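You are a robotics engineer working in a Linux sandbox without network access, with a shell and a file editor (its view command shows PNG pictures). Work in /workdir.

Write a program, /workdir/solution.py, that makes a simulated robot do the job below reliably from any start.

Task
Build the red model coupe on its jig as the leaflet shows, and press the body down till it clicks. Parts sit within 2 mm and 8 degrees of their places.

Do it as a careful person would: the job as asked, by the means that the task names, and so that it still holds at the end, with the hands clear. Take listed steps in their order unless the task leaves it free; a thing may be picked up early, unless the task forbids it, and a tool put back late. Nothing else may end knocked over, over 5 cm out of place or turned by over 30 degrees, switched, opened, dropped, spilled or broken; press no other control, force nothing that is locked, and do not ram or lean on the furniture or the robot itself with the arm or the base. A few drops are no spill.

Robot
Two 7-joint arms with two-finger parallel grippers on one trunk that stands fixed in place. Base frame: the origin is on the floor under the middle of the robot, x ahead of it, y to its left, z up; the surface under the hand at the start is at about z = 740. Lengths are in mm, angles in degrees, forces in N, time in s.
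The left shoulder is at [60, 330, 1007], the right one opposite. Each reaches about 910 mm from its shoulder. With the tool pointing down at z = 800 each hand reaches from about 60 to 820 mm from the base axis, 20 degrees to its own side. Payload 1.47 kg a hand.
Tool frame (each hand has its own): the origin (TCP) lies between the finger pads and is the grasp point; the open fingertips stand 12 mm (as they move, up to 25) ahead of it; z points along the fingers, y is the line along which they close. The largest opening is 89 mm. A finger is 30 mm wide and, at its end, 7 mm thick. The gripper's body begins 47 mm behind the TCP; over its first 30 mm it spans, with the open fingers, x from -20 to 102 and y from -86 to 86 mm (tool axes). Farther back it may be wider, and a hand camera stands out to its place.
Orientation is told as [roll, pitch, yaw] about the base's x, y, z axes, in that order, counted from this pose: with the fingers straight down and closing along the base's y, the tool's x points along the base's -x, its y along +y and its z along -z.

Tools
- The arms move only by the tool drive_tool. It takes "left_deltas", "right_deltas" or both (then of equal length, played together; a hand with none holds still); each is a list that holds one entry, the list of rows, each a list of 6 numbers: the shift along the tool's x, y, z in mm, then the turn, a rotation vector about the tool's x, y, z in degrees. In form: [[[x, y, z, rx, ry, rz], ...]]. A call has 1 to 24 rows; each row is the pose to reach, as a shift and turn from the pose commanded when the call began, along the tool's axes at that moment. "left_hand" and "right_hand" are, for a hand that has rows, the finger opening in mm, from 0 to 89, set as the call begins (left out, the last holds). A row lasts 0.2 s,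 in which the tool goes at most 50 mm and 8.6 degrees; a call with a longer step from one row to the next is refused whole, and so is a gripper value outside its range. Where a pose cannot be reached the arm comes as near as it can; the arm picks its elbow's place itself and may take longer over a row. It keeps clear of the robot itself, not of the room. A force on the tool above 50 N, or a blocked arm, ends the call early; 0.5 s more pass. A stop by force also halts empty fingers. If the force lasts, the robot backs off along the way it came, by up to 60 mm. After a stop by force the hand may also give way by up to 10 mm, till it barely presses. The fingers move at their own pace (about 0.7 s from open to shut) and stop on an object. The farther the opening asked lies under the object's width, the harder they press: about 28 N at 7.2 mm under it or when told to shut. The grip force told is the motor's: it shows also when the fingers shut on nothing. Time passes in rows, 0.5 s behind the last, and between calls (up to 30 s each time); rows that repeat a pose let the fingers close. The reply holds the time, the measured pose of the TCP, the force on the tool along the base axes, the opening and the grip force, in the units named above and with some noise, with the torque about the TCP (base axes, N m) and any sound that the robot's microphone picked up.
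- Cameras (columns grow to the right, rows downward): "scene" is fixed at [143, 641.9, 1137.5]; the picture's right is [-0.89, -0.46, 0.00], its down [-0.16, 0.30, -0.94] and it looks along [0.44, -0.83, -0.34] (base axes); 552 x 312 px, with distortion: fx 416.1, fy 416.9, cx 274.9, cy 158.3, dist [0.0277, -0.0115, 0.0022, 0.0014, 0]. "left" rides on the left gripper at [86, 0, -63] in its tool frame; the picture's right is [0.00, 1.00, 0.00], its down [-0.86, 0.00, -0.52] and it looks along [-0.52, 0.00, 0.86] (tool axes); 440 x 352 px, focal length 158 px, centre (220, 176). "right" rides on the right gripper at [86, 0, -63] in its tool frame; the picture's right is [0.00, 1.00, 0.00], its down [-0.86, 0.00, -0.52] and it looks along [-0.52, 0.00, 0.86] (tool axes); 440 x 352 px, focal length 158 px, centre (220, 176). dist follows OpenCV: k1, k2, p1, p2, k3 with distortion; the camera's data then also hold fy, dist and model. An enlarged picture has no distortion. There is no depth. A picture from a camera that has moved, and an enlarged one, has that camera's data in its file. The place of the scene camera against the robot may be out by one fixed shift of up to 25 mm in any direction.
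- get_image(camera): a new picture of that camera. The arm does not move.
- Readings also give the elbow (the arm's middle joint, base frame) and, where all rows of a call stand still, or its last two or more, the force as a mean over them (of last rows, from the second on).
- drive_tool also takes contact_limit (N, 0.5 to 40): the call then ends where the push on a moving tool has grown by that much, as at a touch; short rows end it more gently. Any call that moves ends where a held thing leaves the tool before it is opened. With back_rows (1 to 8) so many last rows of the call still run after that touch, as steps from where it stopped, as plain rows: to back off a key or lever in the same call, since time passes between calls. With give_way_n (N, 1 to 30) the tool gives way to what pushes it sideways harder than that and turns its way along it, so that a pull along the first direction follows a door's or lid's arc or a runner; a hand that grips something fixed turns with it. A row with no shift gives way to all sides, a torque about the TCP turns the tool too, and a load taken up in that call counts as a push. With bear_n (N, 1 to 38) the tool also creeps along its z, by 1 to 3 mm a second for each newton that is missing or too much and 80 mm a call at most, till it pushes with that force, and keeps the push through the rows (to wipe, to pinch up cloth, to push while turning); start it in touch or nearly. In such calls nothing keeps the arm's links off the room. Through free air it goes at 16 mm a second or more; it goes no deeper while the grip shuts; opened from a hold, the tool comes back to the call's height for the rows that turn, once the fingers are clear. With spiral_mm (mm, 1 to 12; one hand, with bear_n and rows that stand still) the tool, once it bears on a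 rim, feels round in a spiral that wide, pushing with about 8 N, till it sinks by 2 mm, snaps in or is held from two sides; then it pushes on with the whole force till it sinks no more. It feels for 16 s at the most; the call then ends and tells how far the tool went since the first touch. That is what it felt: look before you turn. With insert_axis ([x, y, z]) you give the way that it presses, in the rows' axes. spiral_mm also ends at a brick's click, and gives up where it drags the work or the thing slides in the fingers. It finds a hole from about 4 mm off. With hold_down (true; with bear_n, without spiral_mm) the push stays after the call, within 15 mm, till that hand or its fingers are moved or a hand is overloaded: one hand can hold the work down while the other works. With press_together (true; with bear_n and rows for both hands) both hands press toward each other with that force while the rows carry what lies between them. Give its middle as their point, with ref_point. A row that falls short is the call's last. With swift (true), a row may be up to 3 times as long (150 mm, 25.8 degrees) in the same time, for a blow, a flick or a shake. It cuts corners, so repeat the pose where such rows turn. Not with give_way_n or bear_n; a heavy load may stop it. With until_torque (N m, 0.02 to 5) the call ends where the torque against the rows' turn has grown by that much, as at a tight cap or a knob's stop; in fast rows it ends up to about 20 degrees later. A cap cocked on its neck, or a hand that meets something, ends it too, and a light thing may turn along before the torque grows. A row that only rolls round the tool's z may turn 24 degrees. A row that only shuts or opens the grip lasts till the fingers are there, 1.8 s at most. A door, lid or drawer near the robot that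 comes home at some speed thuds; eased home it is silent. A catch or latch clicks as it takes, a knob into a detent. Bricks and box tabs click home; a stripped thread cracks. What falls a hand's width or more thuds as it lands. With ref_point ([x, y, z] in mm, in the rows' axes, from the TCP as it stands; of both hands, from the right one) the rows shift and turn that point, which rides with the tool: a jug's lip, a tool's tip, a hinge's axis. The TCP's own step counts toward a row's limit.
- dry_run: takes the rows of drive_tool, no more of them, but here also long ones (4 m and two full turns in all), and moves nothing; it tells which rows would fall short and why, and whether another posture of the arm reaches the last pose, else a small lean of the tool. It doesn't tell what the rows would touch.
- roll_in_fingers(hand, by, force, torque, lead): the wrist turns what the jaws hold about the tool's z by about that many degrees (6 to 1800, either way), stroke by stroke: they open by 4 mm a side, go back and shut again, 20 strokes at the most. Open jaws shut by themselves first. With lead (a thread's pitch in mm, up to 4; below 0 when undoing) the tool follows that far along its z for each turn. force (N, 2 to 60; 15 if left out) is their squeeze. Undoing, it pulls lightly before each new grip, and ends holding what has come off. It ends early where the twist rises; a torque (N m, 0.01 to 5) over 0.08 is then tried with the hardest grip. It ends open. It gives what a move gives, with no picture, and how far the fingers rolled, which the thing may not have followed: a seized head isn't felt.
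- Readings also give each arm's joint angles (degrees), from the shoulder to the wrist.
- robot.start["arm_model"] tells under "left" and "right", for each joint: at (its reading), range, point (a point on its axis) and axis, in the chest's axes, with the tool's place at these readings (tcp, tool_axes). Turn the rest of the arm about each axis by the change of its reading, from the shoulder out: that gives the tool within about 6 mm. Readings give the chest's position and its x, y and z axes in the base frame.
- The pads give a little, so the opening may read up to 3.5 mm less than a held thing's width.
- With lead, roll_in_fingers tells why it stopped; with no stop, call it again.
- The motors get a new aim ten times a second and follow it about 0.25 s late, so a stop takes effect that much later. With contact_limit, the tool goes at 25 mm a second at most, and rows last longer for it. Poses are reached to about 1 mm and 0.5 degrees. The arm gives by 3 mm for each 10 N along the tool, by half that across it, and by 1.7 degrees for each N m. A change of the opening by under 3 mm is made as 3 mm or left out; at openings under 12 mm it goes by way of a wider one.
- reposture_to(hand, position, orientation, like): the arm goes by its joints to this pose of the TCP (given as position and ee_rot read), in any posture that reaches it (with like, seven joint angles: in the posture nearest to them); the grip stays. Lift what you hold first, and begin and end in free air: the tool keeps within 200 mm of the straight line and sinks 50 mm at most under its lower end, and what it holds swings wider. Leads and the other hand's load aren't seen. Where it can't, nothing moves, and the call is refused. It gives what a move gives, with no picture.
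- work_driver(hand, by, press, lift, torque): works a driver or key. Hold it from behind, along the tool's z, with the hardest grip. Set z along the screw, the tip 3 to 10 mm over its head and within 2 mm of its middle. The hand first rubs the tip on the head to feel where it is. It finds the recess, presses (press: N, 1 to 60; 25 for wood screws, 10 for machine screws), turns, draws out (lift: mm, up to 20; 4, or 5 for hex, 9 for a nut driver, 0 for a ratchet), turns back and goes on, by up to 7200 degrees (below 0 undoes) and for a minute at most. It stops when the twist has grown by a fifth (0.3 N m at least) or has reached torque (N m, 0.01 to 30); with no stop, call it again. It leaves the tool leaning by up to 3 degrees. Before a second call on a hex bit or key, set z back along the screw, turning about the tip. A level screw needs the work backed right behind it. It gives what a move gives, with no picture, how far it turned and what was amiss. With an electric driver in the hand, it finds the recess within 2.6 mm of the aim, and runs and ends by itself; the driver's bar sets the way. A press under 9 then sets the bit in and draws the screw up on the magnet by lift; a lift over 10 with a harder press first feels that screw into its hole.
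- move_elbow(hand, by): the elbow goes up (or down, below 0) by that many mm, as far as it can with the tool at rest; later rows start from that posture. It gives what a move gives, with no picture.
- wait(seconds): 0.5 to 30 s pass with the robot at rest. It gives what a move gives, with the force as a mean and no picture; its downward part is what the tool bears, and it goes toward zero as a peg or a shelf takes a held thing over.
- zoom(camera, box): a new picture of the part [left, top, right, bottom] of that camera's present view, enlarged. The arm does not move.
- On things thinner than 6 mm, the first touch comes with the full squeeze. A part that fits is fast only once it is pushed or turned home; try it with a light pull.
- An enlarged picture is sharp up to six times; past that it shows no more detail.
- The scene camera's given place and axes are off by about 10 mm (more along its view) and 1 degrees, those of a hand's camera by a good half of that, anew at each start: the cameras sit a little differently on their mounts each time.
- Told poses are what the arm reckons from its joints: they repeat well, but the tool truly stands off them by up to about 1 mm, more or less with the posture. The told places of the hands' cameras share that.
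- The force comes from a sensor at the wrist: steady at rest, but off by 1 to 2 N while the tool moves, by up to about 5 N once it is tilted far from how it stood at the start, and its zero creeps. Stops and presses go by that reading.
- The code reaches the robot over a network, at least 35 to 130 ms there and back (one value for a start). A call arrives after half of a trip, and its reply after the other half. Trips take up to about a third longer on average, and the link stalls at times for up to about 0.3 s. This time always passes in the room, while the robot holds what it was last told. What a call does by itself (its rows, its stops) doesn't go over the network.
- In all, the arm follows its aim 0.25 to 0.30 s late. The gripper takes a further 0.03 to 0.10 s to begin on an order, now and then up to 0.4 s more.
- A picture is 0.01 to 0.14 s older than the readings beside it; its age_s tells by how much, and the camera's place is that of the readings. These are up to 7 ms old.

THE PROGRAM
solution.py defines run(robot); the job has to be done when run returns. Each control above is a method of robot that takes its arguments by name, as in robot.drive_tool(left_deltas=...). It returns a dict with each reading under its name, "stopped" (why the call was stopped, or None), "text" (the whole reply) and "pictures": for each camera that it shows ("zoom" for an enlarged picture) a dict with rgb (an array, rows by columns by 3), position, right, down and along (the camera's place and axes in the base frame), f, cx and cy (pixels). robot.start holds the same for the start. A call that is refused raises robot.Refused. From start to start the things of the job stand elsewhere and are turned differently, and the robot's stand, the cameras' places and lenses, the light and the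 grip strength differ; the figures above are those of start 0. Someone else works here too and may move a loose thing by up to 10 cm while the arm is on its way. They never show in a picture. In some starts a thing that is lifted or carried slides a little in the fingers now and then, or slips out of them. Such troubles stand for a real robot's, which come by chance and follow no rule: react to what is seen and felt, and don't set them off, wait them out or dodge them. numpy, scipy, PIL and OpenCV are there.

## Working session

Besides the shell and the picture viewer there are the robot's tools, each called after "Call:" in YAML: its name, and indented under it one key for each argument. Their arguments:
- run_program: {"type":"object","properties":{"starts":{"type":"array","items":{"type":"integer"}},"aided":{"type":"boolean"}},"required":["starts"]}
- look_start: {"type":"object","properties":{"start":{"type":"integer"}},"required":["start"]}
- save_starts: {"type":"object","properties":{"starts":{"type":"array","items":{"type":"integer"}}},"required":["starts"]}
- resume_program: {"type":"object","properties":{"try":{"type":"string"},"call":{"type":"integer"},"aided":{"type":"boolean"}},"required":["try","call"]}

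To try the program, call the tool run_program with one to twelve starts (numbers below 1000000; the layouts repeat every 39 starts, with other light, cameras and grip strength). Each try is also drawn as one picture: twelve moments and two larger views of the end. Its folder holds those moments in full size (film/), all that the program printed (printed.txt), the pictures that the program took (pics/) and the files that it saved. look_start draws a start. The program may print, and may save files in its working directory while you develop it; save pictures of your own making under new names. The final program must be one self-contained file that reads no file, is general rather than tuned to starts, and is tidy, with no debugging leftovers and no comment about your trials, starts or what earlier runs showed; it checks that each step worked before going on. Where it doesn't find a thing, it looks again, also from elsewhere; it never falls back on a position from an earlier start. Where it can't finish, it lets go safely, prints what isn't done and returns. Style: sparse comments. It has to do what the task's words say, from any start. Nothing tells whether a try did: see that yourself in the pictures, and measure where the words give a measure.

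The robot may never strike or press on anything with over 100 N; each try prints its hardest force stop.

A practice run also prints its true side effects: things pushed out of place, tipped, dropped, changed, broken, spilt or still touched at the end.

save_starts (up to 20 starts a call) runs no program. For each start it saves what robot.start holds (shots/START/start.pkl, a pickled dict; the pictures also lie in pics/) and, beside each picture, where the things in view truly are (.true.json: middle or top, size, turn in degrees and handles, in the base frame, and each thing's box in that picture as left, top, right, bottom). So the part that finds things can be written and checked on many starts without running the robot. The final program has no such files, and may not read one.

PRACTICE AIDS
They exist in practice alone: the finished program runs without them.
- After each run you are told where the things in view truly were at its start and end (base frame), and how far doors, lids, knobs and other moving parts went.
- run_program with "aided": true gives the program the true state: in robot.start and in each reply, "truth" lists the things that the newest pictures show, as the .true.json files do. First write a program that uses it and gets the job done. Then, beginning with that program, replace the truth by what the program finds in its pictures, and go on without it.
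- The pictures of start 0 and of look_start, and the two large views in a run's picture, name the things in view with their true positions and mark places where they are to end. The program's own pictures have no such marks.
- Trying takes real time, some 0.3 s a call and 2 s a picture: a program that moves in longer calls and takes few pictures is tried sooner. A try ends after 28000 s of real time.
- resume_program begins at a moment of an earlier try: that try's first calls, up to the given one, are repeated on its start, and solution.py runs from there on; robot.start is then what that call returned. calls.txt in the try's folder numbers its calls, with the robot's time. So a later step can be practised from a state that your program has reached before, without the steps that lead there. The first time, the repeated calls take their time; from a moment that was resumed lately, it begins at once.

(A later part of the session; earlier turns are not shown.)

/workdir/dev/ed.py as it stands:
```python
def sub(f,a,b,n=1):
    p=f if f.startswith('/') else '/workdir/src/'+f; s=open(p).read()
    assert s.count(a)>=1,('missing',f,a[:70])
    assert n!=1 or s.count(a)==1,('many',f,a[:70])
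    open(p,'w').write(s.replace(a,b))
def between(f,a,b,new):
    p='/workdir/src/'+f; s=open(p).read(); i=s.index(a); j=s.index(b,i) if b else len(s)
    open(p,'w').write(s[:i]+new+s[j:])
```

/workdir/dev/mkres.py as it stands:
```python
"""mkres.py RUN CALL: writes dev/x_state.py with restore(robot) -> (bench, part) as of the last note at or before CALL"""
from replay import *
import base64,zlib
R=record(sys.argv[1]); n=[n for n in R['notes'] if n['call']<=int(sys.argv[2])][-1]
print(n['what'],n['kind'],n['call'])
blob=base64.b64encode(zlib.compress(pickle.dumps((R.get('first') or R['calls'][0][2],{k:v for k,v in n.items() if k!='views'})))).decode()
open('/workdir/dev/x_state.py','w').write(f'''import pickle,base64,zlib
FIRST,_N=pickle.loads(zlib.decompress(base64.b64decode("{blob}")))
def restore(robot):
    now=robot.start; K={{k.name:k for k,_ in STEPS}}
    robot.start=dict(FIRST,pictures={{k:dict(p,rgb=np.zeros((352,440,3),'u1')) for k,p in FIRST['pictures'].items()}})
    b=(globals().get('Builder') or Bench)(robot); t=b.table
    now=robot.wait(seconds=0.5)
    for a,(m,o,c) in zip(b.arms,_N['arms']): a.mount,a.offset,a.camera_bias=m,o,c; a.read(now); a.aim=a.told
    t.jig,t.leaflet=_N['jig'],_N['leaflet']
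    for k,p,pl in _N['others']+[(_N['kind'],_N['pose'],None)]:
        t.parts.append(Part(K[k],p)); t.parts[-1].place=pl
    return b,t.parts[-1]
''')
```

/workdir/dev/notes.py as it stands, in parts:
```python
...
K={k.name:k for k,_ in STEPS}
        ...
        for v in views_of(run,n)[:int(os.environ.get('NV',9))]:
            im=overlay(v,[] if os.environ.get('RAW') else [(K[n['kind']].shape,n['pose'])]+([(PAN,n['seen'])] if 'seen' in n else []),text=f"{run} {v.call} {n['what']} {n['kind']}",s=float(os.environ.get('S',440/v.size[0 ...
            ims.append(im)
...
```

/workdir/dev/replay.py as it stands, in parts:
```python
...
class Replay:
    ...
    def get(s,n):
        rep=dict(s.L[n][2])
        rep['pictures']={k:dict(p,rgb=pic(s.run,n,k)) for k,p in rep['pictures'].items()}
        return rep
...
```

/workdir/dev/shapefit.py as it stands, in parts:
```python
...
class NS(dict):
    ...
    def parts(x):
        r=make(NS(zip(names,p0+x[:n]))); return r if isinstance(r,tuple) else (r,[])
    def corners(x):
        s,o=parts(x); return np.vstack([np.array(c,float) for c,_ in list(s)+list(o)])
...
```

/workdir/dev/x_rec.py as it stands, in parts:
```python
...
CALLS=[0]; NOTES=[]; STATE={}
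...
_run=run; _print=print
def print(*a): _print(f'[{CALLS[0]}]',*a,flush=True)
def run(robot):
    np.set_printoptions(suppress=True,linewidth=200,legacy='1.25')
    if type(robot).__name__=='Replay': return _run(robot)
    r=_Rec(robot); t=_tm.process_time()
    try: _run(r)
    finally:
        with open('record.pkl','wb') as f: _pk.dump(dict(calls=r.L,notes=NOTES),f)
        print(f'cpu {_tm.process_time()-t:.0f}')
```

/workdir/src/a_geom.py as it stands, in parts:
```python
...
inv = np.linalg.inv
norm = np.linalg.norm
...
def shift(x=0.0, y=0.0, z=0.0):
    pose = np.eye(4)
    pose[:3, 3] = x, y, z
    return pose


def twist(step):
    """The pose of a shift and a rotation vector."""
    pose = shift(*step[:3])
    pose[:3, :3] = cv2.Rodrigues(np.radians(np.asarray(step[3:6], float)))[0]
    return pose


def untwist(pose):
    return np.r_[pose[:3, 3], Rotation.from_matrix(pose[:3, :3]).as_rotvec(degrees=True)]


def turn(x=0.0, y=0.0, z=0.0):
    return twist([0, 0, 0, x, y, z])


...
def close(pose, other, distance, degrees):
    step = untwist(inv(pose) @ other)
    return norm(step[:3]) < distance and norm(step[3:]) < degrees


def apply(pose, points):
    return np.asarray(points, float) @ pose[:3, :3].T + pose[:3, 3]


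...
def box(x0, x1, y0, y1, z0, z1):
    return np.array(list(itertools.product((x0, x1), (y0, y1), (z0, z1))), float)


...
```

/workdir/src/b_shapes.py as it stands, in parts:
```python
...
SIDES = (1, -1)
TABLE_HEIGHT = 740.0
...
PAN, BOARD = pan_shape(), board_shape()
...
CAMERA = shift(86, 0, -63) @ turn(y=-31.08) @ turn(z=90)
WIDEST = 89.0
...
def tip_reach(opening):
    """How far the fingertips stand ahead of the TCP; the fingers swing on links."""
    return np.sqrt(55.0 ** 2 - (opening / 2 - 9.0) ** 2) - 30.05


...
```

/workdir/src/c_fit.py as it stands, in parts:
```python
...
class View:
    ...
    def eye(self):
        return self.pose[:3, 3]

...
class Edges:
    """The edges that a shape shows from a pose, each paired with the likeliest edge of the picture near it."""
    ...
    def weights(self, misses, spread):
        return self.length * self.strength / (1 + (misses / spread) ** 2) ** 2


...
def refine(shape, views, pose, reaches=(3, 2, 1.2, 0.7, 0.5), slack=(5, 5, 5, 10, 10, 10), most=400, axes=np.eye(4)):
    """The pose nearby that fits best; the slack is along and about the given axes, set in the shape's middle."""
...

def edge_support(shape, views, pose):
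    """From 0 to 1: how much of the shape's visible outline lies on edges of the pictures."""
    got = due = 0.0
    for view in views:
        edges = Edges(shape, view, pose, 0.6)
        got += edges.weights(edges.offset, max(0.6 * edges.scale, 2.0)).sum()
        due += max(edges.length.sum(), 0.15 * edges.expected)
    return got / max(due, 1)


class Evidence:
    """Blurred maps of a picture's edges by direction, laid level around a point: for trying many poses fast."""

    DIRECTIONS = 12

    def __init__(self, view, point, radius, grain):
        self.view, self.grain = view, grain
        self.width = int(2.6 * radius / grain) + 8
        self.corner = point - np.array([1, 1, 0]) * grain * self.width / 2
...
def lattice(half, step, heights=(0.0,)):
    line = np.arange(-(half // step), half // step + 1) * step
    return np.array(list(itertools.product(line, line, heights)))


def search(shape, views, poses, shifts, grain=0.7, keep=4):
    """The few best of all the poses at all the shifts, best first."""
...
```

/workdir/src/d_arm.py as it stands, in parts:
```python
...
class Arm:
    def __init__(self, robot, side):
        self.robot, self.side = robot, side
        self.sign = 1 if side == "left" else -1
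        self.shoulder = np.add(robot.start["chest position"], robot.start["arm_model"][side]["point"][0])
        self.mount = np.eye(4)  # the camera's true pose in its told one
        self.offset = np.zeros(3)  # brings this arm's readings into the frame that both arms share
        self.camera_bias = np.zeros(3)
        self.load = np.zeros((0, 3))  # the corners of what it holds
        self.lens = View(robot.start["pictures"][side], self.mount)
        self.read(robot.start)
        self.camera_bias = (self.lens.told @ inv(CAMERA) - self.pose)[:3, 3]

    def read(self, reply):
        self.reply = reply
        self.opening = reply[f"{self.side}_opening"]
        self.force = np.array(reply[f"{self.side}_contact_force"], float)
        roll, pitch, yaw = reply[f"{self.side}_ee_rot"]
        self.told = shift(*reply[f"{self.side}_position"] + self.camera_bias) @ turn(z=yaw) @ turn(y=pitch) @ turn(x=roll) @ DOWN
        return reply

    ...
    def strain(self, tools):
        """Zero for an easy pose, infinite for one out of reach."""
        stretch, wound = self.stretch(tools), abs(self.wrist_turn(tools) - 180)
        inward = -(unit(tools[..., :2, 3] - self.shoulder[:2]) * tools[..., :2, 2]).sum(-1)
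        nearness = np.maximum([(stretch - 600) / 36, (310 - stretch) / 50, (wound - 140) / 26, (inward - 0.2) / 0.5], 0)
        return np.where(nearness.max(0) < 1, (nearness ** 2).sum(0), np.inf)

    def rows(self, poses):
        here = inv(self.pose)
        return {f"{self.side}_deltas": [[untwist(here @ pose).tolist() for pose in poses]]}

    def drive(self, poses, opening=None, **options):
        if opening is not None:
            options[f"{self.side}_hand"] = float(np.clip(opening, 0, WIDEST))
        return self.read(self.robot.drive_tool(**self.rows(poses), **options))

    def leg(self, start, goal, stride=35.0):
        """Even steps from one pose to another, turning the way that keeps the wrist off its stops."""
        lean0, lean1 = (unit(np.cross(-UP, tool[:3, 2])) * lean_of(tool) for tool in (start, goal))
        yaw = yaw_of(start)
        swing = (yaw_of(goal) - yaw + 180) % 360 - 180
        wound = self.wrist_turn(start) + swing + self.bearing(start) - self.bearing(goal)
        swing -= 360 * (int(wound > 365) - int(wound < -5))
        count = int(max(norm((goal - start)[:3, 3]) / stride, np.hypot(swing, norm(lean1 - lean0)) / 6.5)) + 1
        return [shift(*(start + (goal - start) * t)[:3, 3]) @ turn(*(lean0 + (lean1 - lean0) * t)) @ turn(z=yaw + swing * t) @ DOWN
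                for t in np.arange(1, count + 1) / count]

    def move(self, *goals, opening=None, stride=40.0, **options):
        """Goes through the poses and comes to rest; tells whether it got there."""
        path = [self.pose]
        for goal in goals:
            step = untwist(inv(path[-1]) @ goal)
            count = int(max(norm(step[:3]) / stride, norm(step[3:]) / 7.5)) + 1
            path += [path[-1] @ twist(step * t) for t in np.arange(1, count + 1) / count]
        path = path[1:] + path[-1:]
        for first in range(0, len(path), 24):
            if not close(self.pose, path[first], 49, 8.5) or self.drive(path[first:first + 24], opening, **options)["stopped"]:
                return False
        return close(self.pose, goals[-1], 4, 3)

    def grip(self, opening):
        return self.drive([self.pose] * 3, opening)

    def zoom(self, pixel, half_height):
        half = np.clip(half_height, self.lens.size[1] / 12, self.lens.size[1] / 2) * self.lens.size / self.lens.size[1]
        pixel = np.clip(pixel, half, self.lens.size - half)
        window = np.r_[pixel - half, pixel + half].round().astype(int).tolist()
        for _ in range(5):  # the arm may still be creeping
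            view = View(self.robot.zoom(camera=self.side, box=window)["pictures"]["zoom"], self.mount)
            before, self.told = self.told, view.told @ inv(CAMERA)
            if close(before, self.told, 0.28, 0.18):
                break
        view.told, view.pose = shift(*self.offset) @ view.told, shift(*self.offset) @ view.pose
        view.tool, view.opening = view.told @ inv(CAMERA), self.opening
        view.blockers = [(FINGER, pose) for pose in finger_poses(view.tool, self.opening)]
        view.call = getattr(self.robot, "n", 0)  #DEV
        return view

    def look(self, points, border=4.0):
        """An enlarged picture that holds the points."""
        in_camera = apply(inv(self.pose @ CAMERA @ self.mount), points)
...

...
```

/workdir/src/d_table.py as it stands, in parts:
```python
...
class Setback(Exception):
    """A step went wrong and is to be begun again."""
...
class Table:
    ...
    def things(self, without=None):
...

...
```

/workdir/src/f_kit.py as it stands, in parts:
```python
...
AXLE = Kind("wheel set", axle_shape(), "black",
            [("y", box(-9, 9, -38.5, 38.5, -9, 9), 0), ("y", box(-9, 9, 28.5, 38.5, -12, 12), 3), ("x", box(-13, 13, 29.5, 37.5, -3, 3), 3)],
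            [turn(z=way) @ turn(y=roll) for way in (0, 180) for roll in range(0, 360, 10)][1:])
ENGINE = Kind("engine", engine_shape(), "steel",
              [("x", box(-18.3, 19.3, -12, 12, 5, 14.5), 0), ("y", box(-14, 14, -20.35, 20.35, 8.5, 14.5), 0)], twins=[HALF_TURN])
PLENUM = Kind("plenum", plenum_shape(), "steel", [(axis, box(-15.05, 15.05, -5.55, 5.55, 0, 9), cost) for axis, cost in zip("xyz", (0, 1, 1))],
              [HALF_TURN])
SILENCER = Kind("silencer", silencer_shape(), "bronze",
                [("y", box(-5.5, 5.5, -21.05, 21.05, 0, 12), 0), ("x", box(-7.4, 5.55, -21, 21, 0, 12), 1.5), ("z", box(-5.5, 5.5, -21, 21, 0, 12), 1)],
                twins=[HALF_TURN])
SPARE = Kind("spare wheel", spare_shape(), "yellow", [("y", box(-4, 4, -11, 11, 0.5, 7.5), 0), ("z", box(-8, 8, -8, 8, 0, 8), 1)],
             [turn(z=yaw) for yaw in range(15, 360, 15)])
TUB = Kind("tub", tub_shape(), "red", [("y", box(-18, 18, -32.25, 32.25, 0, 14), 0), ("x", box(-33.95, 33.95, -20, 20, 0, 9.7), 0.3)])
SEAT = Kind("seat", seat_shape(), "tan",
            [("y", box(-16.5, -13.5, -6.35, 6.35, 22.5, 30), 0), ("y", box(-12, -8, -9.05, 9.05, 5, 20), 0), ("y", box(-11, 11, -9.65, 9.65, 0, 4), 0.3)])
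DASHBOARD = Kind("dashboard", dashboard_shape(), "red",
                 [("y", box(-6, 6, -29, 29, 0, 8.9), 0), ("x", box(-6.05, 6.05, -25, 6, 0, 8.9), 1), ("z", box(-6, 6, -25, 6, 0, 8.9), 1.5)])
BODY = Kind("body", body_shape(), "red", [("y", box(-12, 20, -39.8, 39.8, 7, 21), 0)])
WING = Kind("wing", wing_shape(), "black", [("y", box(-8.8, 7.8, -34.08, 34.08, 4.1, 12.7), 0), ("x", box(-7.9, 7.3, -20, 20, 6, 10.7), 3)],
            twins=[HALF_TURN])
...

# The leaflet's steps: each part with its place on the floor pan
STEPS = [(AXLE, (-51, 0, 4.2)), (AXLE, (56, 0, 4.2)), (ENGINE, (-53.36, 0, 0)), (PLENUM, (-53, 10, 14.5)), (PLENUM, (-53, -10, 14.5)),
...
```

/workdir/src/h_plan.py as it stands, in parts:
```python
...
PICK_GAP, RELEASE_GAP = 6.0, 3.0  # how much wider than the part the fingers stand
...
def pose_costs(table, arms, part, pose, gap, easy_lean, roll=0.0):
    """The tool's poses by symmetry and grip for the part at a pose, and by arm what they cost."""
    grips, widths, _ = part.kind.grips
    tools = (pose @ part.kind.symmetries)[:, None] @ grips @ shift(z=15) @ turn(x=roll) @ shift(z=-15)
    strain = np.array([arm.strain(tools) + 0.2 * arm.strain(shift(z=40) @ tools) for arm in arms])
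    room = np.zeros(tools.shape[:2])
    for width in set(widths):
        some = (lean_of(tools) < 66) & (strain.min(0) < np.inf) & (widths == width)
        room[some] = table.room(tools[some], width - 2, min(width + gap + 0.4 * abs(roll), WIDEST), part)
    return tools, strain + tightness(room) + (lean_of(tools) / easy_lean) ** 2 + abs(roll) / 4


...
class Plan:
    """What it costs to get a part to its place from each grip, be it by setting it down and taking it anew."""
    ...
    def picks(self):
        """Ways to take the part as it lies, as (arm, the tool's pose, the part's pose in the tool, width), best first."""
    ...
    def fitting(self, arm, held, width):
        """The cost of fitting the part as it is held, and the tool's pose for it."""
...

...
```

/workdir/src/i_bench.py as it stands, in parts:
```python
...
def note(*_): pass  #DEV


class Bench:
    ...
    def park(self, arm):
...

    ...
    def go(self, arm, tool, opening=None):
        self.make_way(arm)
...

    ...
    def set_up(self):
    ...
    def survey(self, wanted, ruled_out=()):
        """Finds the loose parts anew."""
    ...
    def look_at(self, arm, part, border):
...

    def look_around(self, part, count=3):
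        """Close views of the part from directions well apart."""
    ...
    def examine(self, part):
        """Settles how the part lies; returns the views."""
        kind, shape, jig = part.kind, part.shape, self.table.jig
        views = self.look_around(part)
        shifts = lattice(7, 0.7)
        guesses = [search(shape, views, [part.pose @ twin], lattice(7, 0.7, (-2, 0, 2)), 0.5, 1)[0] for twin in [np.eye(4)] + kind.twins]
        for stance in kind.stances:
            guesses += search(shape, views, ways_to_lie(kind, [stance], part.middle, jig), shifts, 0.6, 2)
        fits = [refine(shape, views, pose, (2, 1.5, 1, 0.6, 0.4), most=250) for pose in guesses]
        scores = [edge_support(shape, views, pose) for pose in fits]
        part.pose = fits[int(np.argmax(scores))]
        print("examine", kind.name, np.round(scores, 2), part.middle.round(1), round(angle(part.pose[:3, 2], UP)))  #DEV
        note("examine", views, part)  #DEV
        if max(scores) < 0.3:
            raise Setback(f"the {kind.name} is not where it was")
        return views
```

```bash
cd /workdir && cat > dev/e.py <<'E'
from ed import *
# ---- arm: track the commanded pose
sub('d_arm.py','''        self.camera_bias = (self.lens.told @ inv(CAMERA) - self.pose)[:3, 3]
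''','''        self.camera_bias = (self.lens.told @ inv(CAMERA) - self.pose)[:3, 3]
        self.read(robot.start)
        self.aim, self.arrivals = self.told, 1  # the commanded pose, which rows start from, as averaged over arrivals
''')
between('d_arm.py','    def rows(self, poses):','    def leg','''    def rows(self, poses):
        here = inv(shift(*self.offset) @ self.aim)
        return {f"{self.side}_deltas": [[untwist(here @ pose).tolist() for pose in poses]]}

    def drive(self, poses, opening=None, **options):
        """Tells whether the rows ran to their end."""
        if opening is not None:
            options[f"{self.side}_hand"] = float(np.clip(opening, 0, WIDEST))
        stopped = self.read(self.robot.drive_tool(**self.rows(poses), **options))["stopped"]
        if stopped or any(not l.startswith(("left_", "right_", "chest", "clock")) and "joints allow" not in l for l in self.reply["text"].split("\\n")): print("   said", stopped, [l for l in self.reply["text"].split("\\n") if not l.startswith(("left_", "right_", "chest", "clock")) and "joints allow" not in l], self.force)  #DEV
        self.aim = shift(*-self.offset) @ poses[-1]
        if stopped or not close(self.aim, self.told, 2 + 0.7 * norm(self.force), 2):
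            self.aim, self.arrivals = self.told, 1
        elif self.pose[2, 3] > TABLE_HEIGHT + 60:
            self.arrivals = min(self.arrivals + 1, 8)
            self.aim = self.aim @ twist(untwist(inv(self.aim) @ self.told) / self.arrivals)
        return not stopped

''')
between('d_arm.py','    def move(self','    def zoom','''    def move(self, *goals, opening=None, stride=40.0, **options):
        """Goes through the poses and comes to rest; tells whether it got there."""
        path = [shift(*self.offset) @ self.aim]
        for goal in goals:
            step = untwist(inv(path[-1]) @ goal)
            count = int(max(norm(step[:3]) / stride, norm(step[3:]) / 7.5)) + 1
            path += [path[-1] @ twist(step * t) for t in np.arange(1, count + 1) / count]
        path = path[1:] + path[-1:]
        for first in range(0, len(path), 24):
            if not close(self.pose, path[first], 49, 8.5) or not self.drive(path[first:first + 24], opening, **options):
                return False
        return close(self.pose, goals[-1], 4, 3)

    def grip(self, opening):
        self.drive([shift(*self.offset) @ self.aim] * 2, opening)

''')
# ---- fit: evidence as a sum
between('c_fit.py','def edge_support','class Evidence','''def edge_tally(shape, views, pose):
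    """How much of the shape's visible outline lies on edges of the pictures, and how much there is of it."""
    got = due = 0.0
    for view in views:
        edges = Edges(shape, view, pose, 0.6, 900)
        got += edges.weights(edges.offset, max(0.6 * edges.scale, 2.0)).sum()
        due += max(edges.length.sum(), 0.15 * edges.expected)
    return got, max(due, 1)


def edge_support(shape, views, pose):
    return np.divide(*edge_tally(shape, views, pose))


def edge_gain(shape, views, pose):
    """Like the support, but of two poses that fit, the one that explains more edges wins."""
    return np.dot(edge_tally(shape, views, pose), (1, -0.35))


''')
between('f_kit.py','# The leaflet\'s steps',None,'''# The leaflet's steps: each part, the part that it goes on (None: the floor pan) and its place there
STEPS = [(AXLE, None, (-51, 0, 4.2)), (AXLE, None, (56, 0, 4.2)), (ENGINE, None, (-53.36, 0, 0)),
         (PLENUM, ENGINE, (0.35, 10, 14.5)), (PLENUM, ENGINE, (0.35, -10, 14.5)), (SILENCER, None, (-82, 0, 0)),
         (SPARE, None, (75, 0, 0)), (TUB, None, (3, 0, 0)), (SEAT, TUB, (-8.1, 16, 1.6)), (SEAT, TUB, (-8.1, -16, 1.6)),
         (DASHBOARD, TUB, (26.5, 0, 9.8)), (BODY, None, (0, 0, -1.9)), (WING, BODY, (-80, 0, 31))]
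''')
sub('i_bench.py','''        scores = [edge_support(shape, views, pose) for pose in fits]
''','''        scores = [edge_gain(shape, views, pose) * (1 + 0.05 * (pose[2, 2] > 0.8)) for pose in fits]
''')
sub('i_bench.py','''np.round(scores, 2), part.middle''','''np.round(scores).astype(int), edge_support(shape, views, part.pose).round(2), part.middle''')
sub('i_bench.py','''        if max(scores) < 0.3:''','''        if edge_support(shape, views, part.pose) < 0.3:''')
sub('i_bench.py','''            raise Setback(f"the {kind.name} is not where it was")
        return views
''','''            self.table.parts.remove(part)
            raise Setback(f"the {kind.name} is not where it was")
''')
sub('i_bench.py','"""Settles how the part lies; returns the views."""','"""Settles how the part lies."""')
sub('h_plan.py','''arm.strain(tools) + 0.2 * arm.strain(shift(z=40) @ tools) for arm in arms''','''arm.strain(tools) + 0.2 * arm.strain(shift(z=40) @ tools) - arm.sign * pose[1, 3] / 1000 for arm in arms''')
sub('/workdir/dev/notes.py','for k,_ in STEPS','for k,*_ in STEPS')
sub('/workdir/dev/mkres.py','for k,_ in STEPS','for k,*_ in STEPS')
E
python3 dev/e.py
cat > src/j_build.py <<'E'
from i_bench import *  #DEV

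# ---------------------------------------------------------------- picking and fitting

SQUEEZE = 8.0  # how far under a part's width the fingers are told to shut


class Hold:
    """A part between an arm's fingers."""

    def __init__(self, arm, part, held, width):
        self.arm, self.part, self.width = arm, part, width
        self.set(held)

    def set(self, held):
        self.held, self.part.pose = held, self.arm.pose @ held
        self.arm.load = apply(held, self.part.shape.corners)

    @property
    def lost(self):
        return self.arm.opening < max(self.width - SQUEEZE, 0) + 1.2


def misplacement(kind, pose, goal):
    """The shift of the middle along the goal's axes, and the turn, from the goal to the pose."""
    nearest = max(inv(goal) @ pose @ kind.symmetries, key=np.trace)
    return np.r_[apply(nearest, kind.shape.middle) - kind.shape.middle, untwist(nearest)[3:]]


class Builder(Bench):
    def __init__(self, robot):
        super().__init__(robot)
        self.hold = None
        self.left_to_do = list(STEPS)

    def fitted(self, kind):
        return next(part for part in self.table.parts if part.kind is kind and part.place is not None)

    def goal(self, step):
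        _, base, place = step
        return (self.fitted(base).pose if base else self.table.jig) @ shift(*place)

    def locate(self, kind):
        for _ in range(2):
            loose = [part for part in self.table.parts if part.kind is kind and part.place is None]
            if loose:
                self.examine(loose[-1])
                return loose[-1]
            self.survey([step[0] for step in self.left_to_do])
        raise Setback(f"no {kind.name} was found")

    def pick(self, plan):
        part = plan.part
        for arm, tool, held, width in itertools.islice(plan.picks(), 6):
            grip = inv(part.pose) @ tool
            try:
                self.go(arm, tool @ shift(z=-28), min(width + PICK_GAP, WIDEST))
                break
            except Setback:
                continue
        else:
            raise Setback(f"no way was found to take the {part.kind.name}")
        view = self.look_at(arm, part, 8)
        seen = best_fit(part.shape, [view], [part.pose], lattice(2, 0.35), (1, 1, 0.02, 0.02, 0.02, 0.1))
        print("pre", (seen - part.pose)[:3, 3].round(1), edge_support(part.shape, [view], seen).round(2))  #DEV
        part.pose = seen
        note("pre", [view], part)  #DEV
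        if edge_support(part.shape, [view], seen) < 0.3:
            raise Setback(f"the {part.kind.name} has moved")
        tool = seen @ grip
        if not (arm.move(tool @ shift(z=-14), stride=5, contact_limit=4) and arm.move(tool, stride=2, contact_limit=4)):
            arm.move(tool @ shift(z=-28), stride=10)
            raise Setback(f"the fingers met something on their way to the {part.kind.name}")
        arm.grip(width - SQUEEZE)
        astray = apply(inv(arm.pose) @ tool, [0, 0, 20]) - [0, 0, 20]
        print("grip", arm.opening, width, astray.round(1), arm.force)  #DEV
        self.hold = Hold(arm, part, shift(astray[0], 0, astray[2]) @ held, width)
        arm.move(shift(z=16) @ tool, stride=8)

    def look_in_hand(self):
        """Finds how the part sits in the fingers; it may have slid and tipped."""
        hold = self.hold
        arm, shape = hold.arm, hold.part.shape
        hold.set(hold.held)
        if hold.lost:
            raise Setback(f"the {hold.part.kind.name} slipped out of the fingers")
        view = self.look_at(arm, hold.part, 9)
        tip = shift(z=tip_reach(arm.opening) - 3)
        guesses = [view.tool @ tip @ turn(y=tipped) @ inv(tip) @ hold.held for tipped in range(-24, 25, 4)]
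        shifts = np.array([view.tool[:3, 1:3] @ (y, z) for y in (-0.6, 0, 0.6) for z in np.arange(-8, 8.1, 0.4)])
        pose = best_fit(shape, [view], guesses, shifts, (0.1, 1, 3, 1, 2, 2), view.tool, view.tool @ hold.held)
        print("hand", (apply(inv(view.tool) @ pose, shape.middle) - apply(hold.held, shape.middle)).round(1), untwist(inv(view.tool) @ pose @ inv(hold.held))[3:].round(1), edge_support(shape, [view], pose).round(2))  #DEV
        hold.set(inv(view.tool) @ pose)
        note("hand", [view], hold.part)  #DEV

    def sight(self, arm, base):
        """Trues the arm's readings against the floor pan, or a part fitted to it."""
        table = self.table
        part = self.fitted(base) if base else None
        if part:
            shape, pose, views = part.shape, part.pose, [self.look_at(arm, part, 4)]
        else:
            shape, pose, views = PAN, table.jig, [arm.look(apply(table.jig, box(0, 92 * end, -38, 38, 0, 8)), 4) for end in SIDES]
            for view in views:
                view.blockers += [(other.shape, other.pose) for other in table.parts]
        seen = best_fit(shape, views, [pose], lattice(3, 0.5), (1, 1, 0.05, 0.01, 0.01, 0.2))
        print("sight", untwist(inv(pose) @ seen)[[0, 1, 2, 5]].round(1), edge_support(shape, views, seen).round(2))  #DEV
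        note("sight", views, self.hold.part, seen=seen, base=base and base.name)  #DEV
        return seen @ inv(pose)

    def headroom(self, part, goal):
        """How far over its goal the part is clear of what stands there."""
        low, high = part.shape.corners.min(0), part.shape.corners.max(0)
        points = np.vstack([apply(inv(goal) @ pose, shape.cloud) for shape, pose in self.table.things(part)])
        beneath = ((points > low - 2) & (points < high + 2))[:, :2].all(1)
        return points[beneath, 2].max(initial=low[2]) - low[2]

    def fit(self, plan, step):
        hold = self.hold
        arm, part = hold.arm, hold.part
        headroom = self.headroom(part, plan.goal)
        self.go(arm, shift(z=headroom + 9) @ plan.fitting(arm, hold.held, hold.width)[1])
        for _ in range(4):
            self.look_in_hand()
            seen = self.sight(arm, step[1])
            cost, tool = plan.fitting(arm, hold.held, hold.width)
            tool = seen @ tool
            arm.move(shift(z=headroom + 8) @ tool, shift(z=headroom + 2) @ tool, stride=4)
            print("mouth", round(cost, 1), round(headroom, 1), misplacement(part.kind, arm.pose @ hold.held, seen @ plan.goal).round(1))  #DEV
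            arm.move(shift(z=-0.6) @ tool, stride=1, contact_limit=4)
            print("down", misplacement(part.kind, arm.pose @ hold.held, seen @ plan.goal).round(1), arm.force)  #DEV
            self.look_in_hand()
            miss = misplacement(part.kind, part.pose, seen @ plan.goal)
            print("miss", miss.round(1))  #DEV
            if part.kind is BODY: probe(self, arm, part, hold.held, seen @ plan.goal, 36); break  #DEV
            if norm(miss[:2]) < 1.5 and miss[2] < 1.5:
                break
            arm.move(shift(z=headroom + 9) @ tool, stride=4)
        self.release()

    def release(self):
        arm = self.hold.arm
        arm.grip(arm.opening + RELEASE_GAP + 0.3)
        self.hold, arm.load = None, np.zeros((0, 3))
        arm.move(arm.pose @ shift(z=-14), stride=3)

    def check(self, part, step):
        views = self.look_around(part, 2)
        goal = self.goal(step)
        part.pose = best_fit(part.shape, views, [part.pose], lattice(3, 0.5, (-1, 0, 1, 2)), (2, 2, 2, 4, 4, 4))
        print("check", misplacement(part.kind, part.pose, goal).round(1), edge_support(part.shape, views, part.pose).round(2))  #DEV
        note("check", views, part)  #DEV
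        part.place = step[2]

    def carry_out(self, step):
        print("=====", step[0].name)  #DEV
        part = self.locate(step[0])
        plan = Plan(self.table, self.arms, part, self.goal(step))
        self.pick(plan)
        self.fit(plan, step)
        self.check(part, step)

    def build(self):
        self.set_up()
        while self.left_to_do:
            for _ in range(4):
                try:
                    self.carry_out(self.left_to_do[0])
                    break
                except Setback as setback:
                    print("SETBACK", setback)
                    if self.hold and not self.hold.lost:
                        return
                    if self.hold:
                        self.table.parts.remove(self.hold.part)
                        self.hold.arm.load, self.hold = np.zeros((0, 3)), None
            else:
                return
            self.left_to_do.pop(0)
        for arm in self.arms:
            self.park(arm)


def run(robot):
    Builder(robot).build()
E
cat >> src/c_fit.py <<'E'


def best_fit(shape, views, poses, shifts, slack, axes=np.eye(4), expected=None):
    """The pose that fits close views best, from the expected one and the best of a search."""
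    guesses = [poses[0] if expected is None else expected] + search(shape, views, poses, shifts, max(shape.radius / 130, 0.25), 3)
    fits = [refine(shape, views, pose, (1.0, 0.6, 0.4, 0.3), slack, 300, axes) for pose in guesses]
    return fits[np.argmax([edge_support(shape, views, pose) + 0.015 * (pose is fits[0]) for pose in fits])]
E
cat > dev/x_probe.py <<'E'
def probe(b,arm,part,held,goal,limit=22):
    f0=arm.force*0
    for i in range(45):
        arm.drive([shift(*arm.offset)@shift(z=-1.)@arm.aim]*2)
        e=untwist(inv(goal)@arm.pose@held); f=arm.force-f0
        print('   ',e.round(1),(f@goal[:3,:3]).round(1),arm.opening)
        if f[2]>limit or e[2]<-6: break
    arm.move(arm.pose,stride=4)
E
python3 - <<'E'
from dev.ed import *
sub('/workdir/dev/notes.py',"[(PAN,n['seen'])]","[(K[n['base']].shape if n.get('base') else PAN,n['seen'])]")
sub('/workdir/dev/x_rec.py',"def print(*a): _print(f'[{CALLS[0]}]',*a,flush=True)","""LOG=[]
def print(*a):
    s=' '.join(map(str,(f'[{CALLS[0]}]',)+a)); LOG.append(s)
    if any(w in s for w in ('SETBACK','cpu','Not done','done')): _print(s[:150],flush=True)""")
sub('/workdir/dev/x_rec.py',"        print(f'cpu {_tm.process_time()-t:.0f}')","        print(f'cpu {_tm.process_time()-t:.0f}')\n        with open('log.txt','w') as f: f.write('\\n'.join(LOG)+'\\n')")
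E
python3 dev/build.py dev/x_probe.py dev/x_rec.py
```

```text
(no output)
```

Call:
run_program:
  starts: [0,3]

```text
start 0: the program ran to its end; ended at 159 s after 146 calls; force stops 0; side effects: none; picture: runs/013_start0/film.png
truly, at the start (base frame, mm): wheel set middle [518.0, 179.0, 763.0], turned -48.0 degrees; wheel set middle [577.0, 79.0, 763.0], turned -108.0 degrees; engine block middle [678.0, 172.0, 760.0], turned -169.0 degrees; intake plenum middle [621.0, 237.0, 744.0], turned 80.0 degrees; intake plenum middle [684.0, -211.0, 754.0], turned 11.0 degrees; rear silencer middle [605.0, 148.0, 756.0], turned 117.0 degrees; spare wheel middle [550.0, -210.0, 754.0], turned -80.0 degrees; cockpit tub middle [694.0, -398.0, 759.0], turned 27.0 degrees; tan bucket seat middle [490.0, -45.0, 766.0], turned 1.0 degrees; tan bucket seat middle [465.0, -113.0, 756.0], turned -170.0 degrees; cockpit dashboard middle [560.0, -354.0, 757.0], turned 106.0 degrees; rear wing middle [542.0, -424.0, 746.0], turned -150.0 degrees; coupe body middle [692.0, -95.0, 770.0], turned -90.0 degrees; black floor pan middle [580.0, -95.0, 769.0], turned -90.0 degrees; coupe project board middle [620.0, -95.0, 753.0], turned -90.0 degrees
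truly, at the end (base frame, mm): wheel set middle [518.0, 179.0, 763.0], turned -48.0 degrees; wheel set middle [546.0, -39.0, 773.0], turned 1.0 degrees; engine block middle [678.0, 172.0, 760.0], turned -169.0 degrees; intake plenum middle [621.0, 237.0, 744.0], turned 80.0 degrees; intake plenum middle [684.0, -211.0, 754.0], turned 11.0 degrees; rear silencer middle [605.0, 148.0, 756.0], turned 117.0 degrees; spare wheel middle [550.0, -210.0, 754.0], turned -80.0 degrees; cockpit tub middle [694.0, -398.0, 759.0], turned 27.0 degrees; tan bucket seat middle [490.0, -45.0, 766.0], turned 1.0 degrees; tan bucket seat middle [465.0, -113.0, 756.0], turned -170.0 degrees; cockpit dashboard middle [560.0, -354.0, 757.0], turned 106.0 degrees; rear wing middle [542.0, -424.0, 746.0], turned -150.0 degrees; coupe body middle [692.0, -95.0, 770.0], turned -90.0 degrees; black floor pan middle [580.0, -95.0, 769.0], turned -90.0 degrees; coupe project board middle [620.0, -95.0, 753.0], turned -90.0 degrees; coupe leaflet middle [886.0, -70.0, 873.0], turned -91.0 degrees
[140] SETBACK the left arm did not get through
[142] SETBACK the left arm did not get through
[144] SETBACK the left arm did not get through
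[146] SETBACK the left arm did not get through
[146] cpu 37

start 3: the program ran to its end; ended at 926 s after 553 calls; force stops 0; side effects: none; picture: runs/013_start3/film.png
truly, at the start (base frame, mm): wheel set middle [629.0, 330.0, 753.0], turned 61.0 degrees; wheel set middle [474.0, 18.0, 759.0], turned 116.0 degrees; engine block middle [734.0, 238.0, 750.0], turned -13.0 degrees; intake plenum middle [670.0, 79.0, 754.0], turned 149.0 degrees; intake plenum middle [687.0, 37.0, 754.0], turned -161.0 degrees; rear silencer middle [621.0, 29.0, 756.0], turned 51.0 degrees; spare wheel middle [705.0, -323.0, 754.0], turned 10.0 degrees; cockpit tub middle [721.0, -408.0, 757.0], turned -28.0 degrees; tan bucket seat middle [498.0, -285.0, 766.0], turned -107.0 degrees; tan bucket seat middle [485.0, -71.0, 766.0], turned 94.0 degrees; cockpit dashboard middle [542.0, -415.0, 753.0], turned -9.0 degrees; rear wing middle [620.0, -360.0, 756.0], turned 171.0 degrees; coupe body middle [692.0, -95.0, 770.0], turned -90.0 degrees; black floor pan middle [580.0, -95.0, 769.0], turned -90.0 degrees; coupe project board middle [620.0, -95.0, 753.0], turned -90.0 degrees
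truly, at the end (base frame, mm): wheel set middle [581.0, -42.0, 772.0], turned 90.0 degrees; wheel set middle [582.0, -149.0, 772.0], turned 90.0 degrees; engine block middle [580.0, -40.0, 778.0], turned -90.0 degrees; intake plenum middle [570.0, -40.0, 787.0], turned -90.0 degrees; intake plenum middle [590.0, -40.0, 787.0], turned -90.0 degrees; rear silencer middle [581.0, -11.0, 774.0], turned -90.0 degrees; spare wheel middle [580.0, -168.0, 772.0], turned 12.0 degrees; cockpit tub middle [581.0, -97.0, 778.0], turned -90.0 degrees; tan bucket seat middle [564.0, -85.0, 786.0], turned -90.0 degrees; tan bucket seat middle [596.0, -86.0, 786.0], turned -91.0 degrees; rear wing middle [582.0, -13.0, 805.0], turned -91.0 degrees; coupe body middle [581.0, -95.0, 788.0], turned -91.0 degrees; folded blue t-shirt middle [554.0, 602.0, 771.0], turned -89.0 degrees; folded blue t-shirt middle [563.0, 607.0, 750.0], turned -91.0 degrees
[553] cpu 113
```

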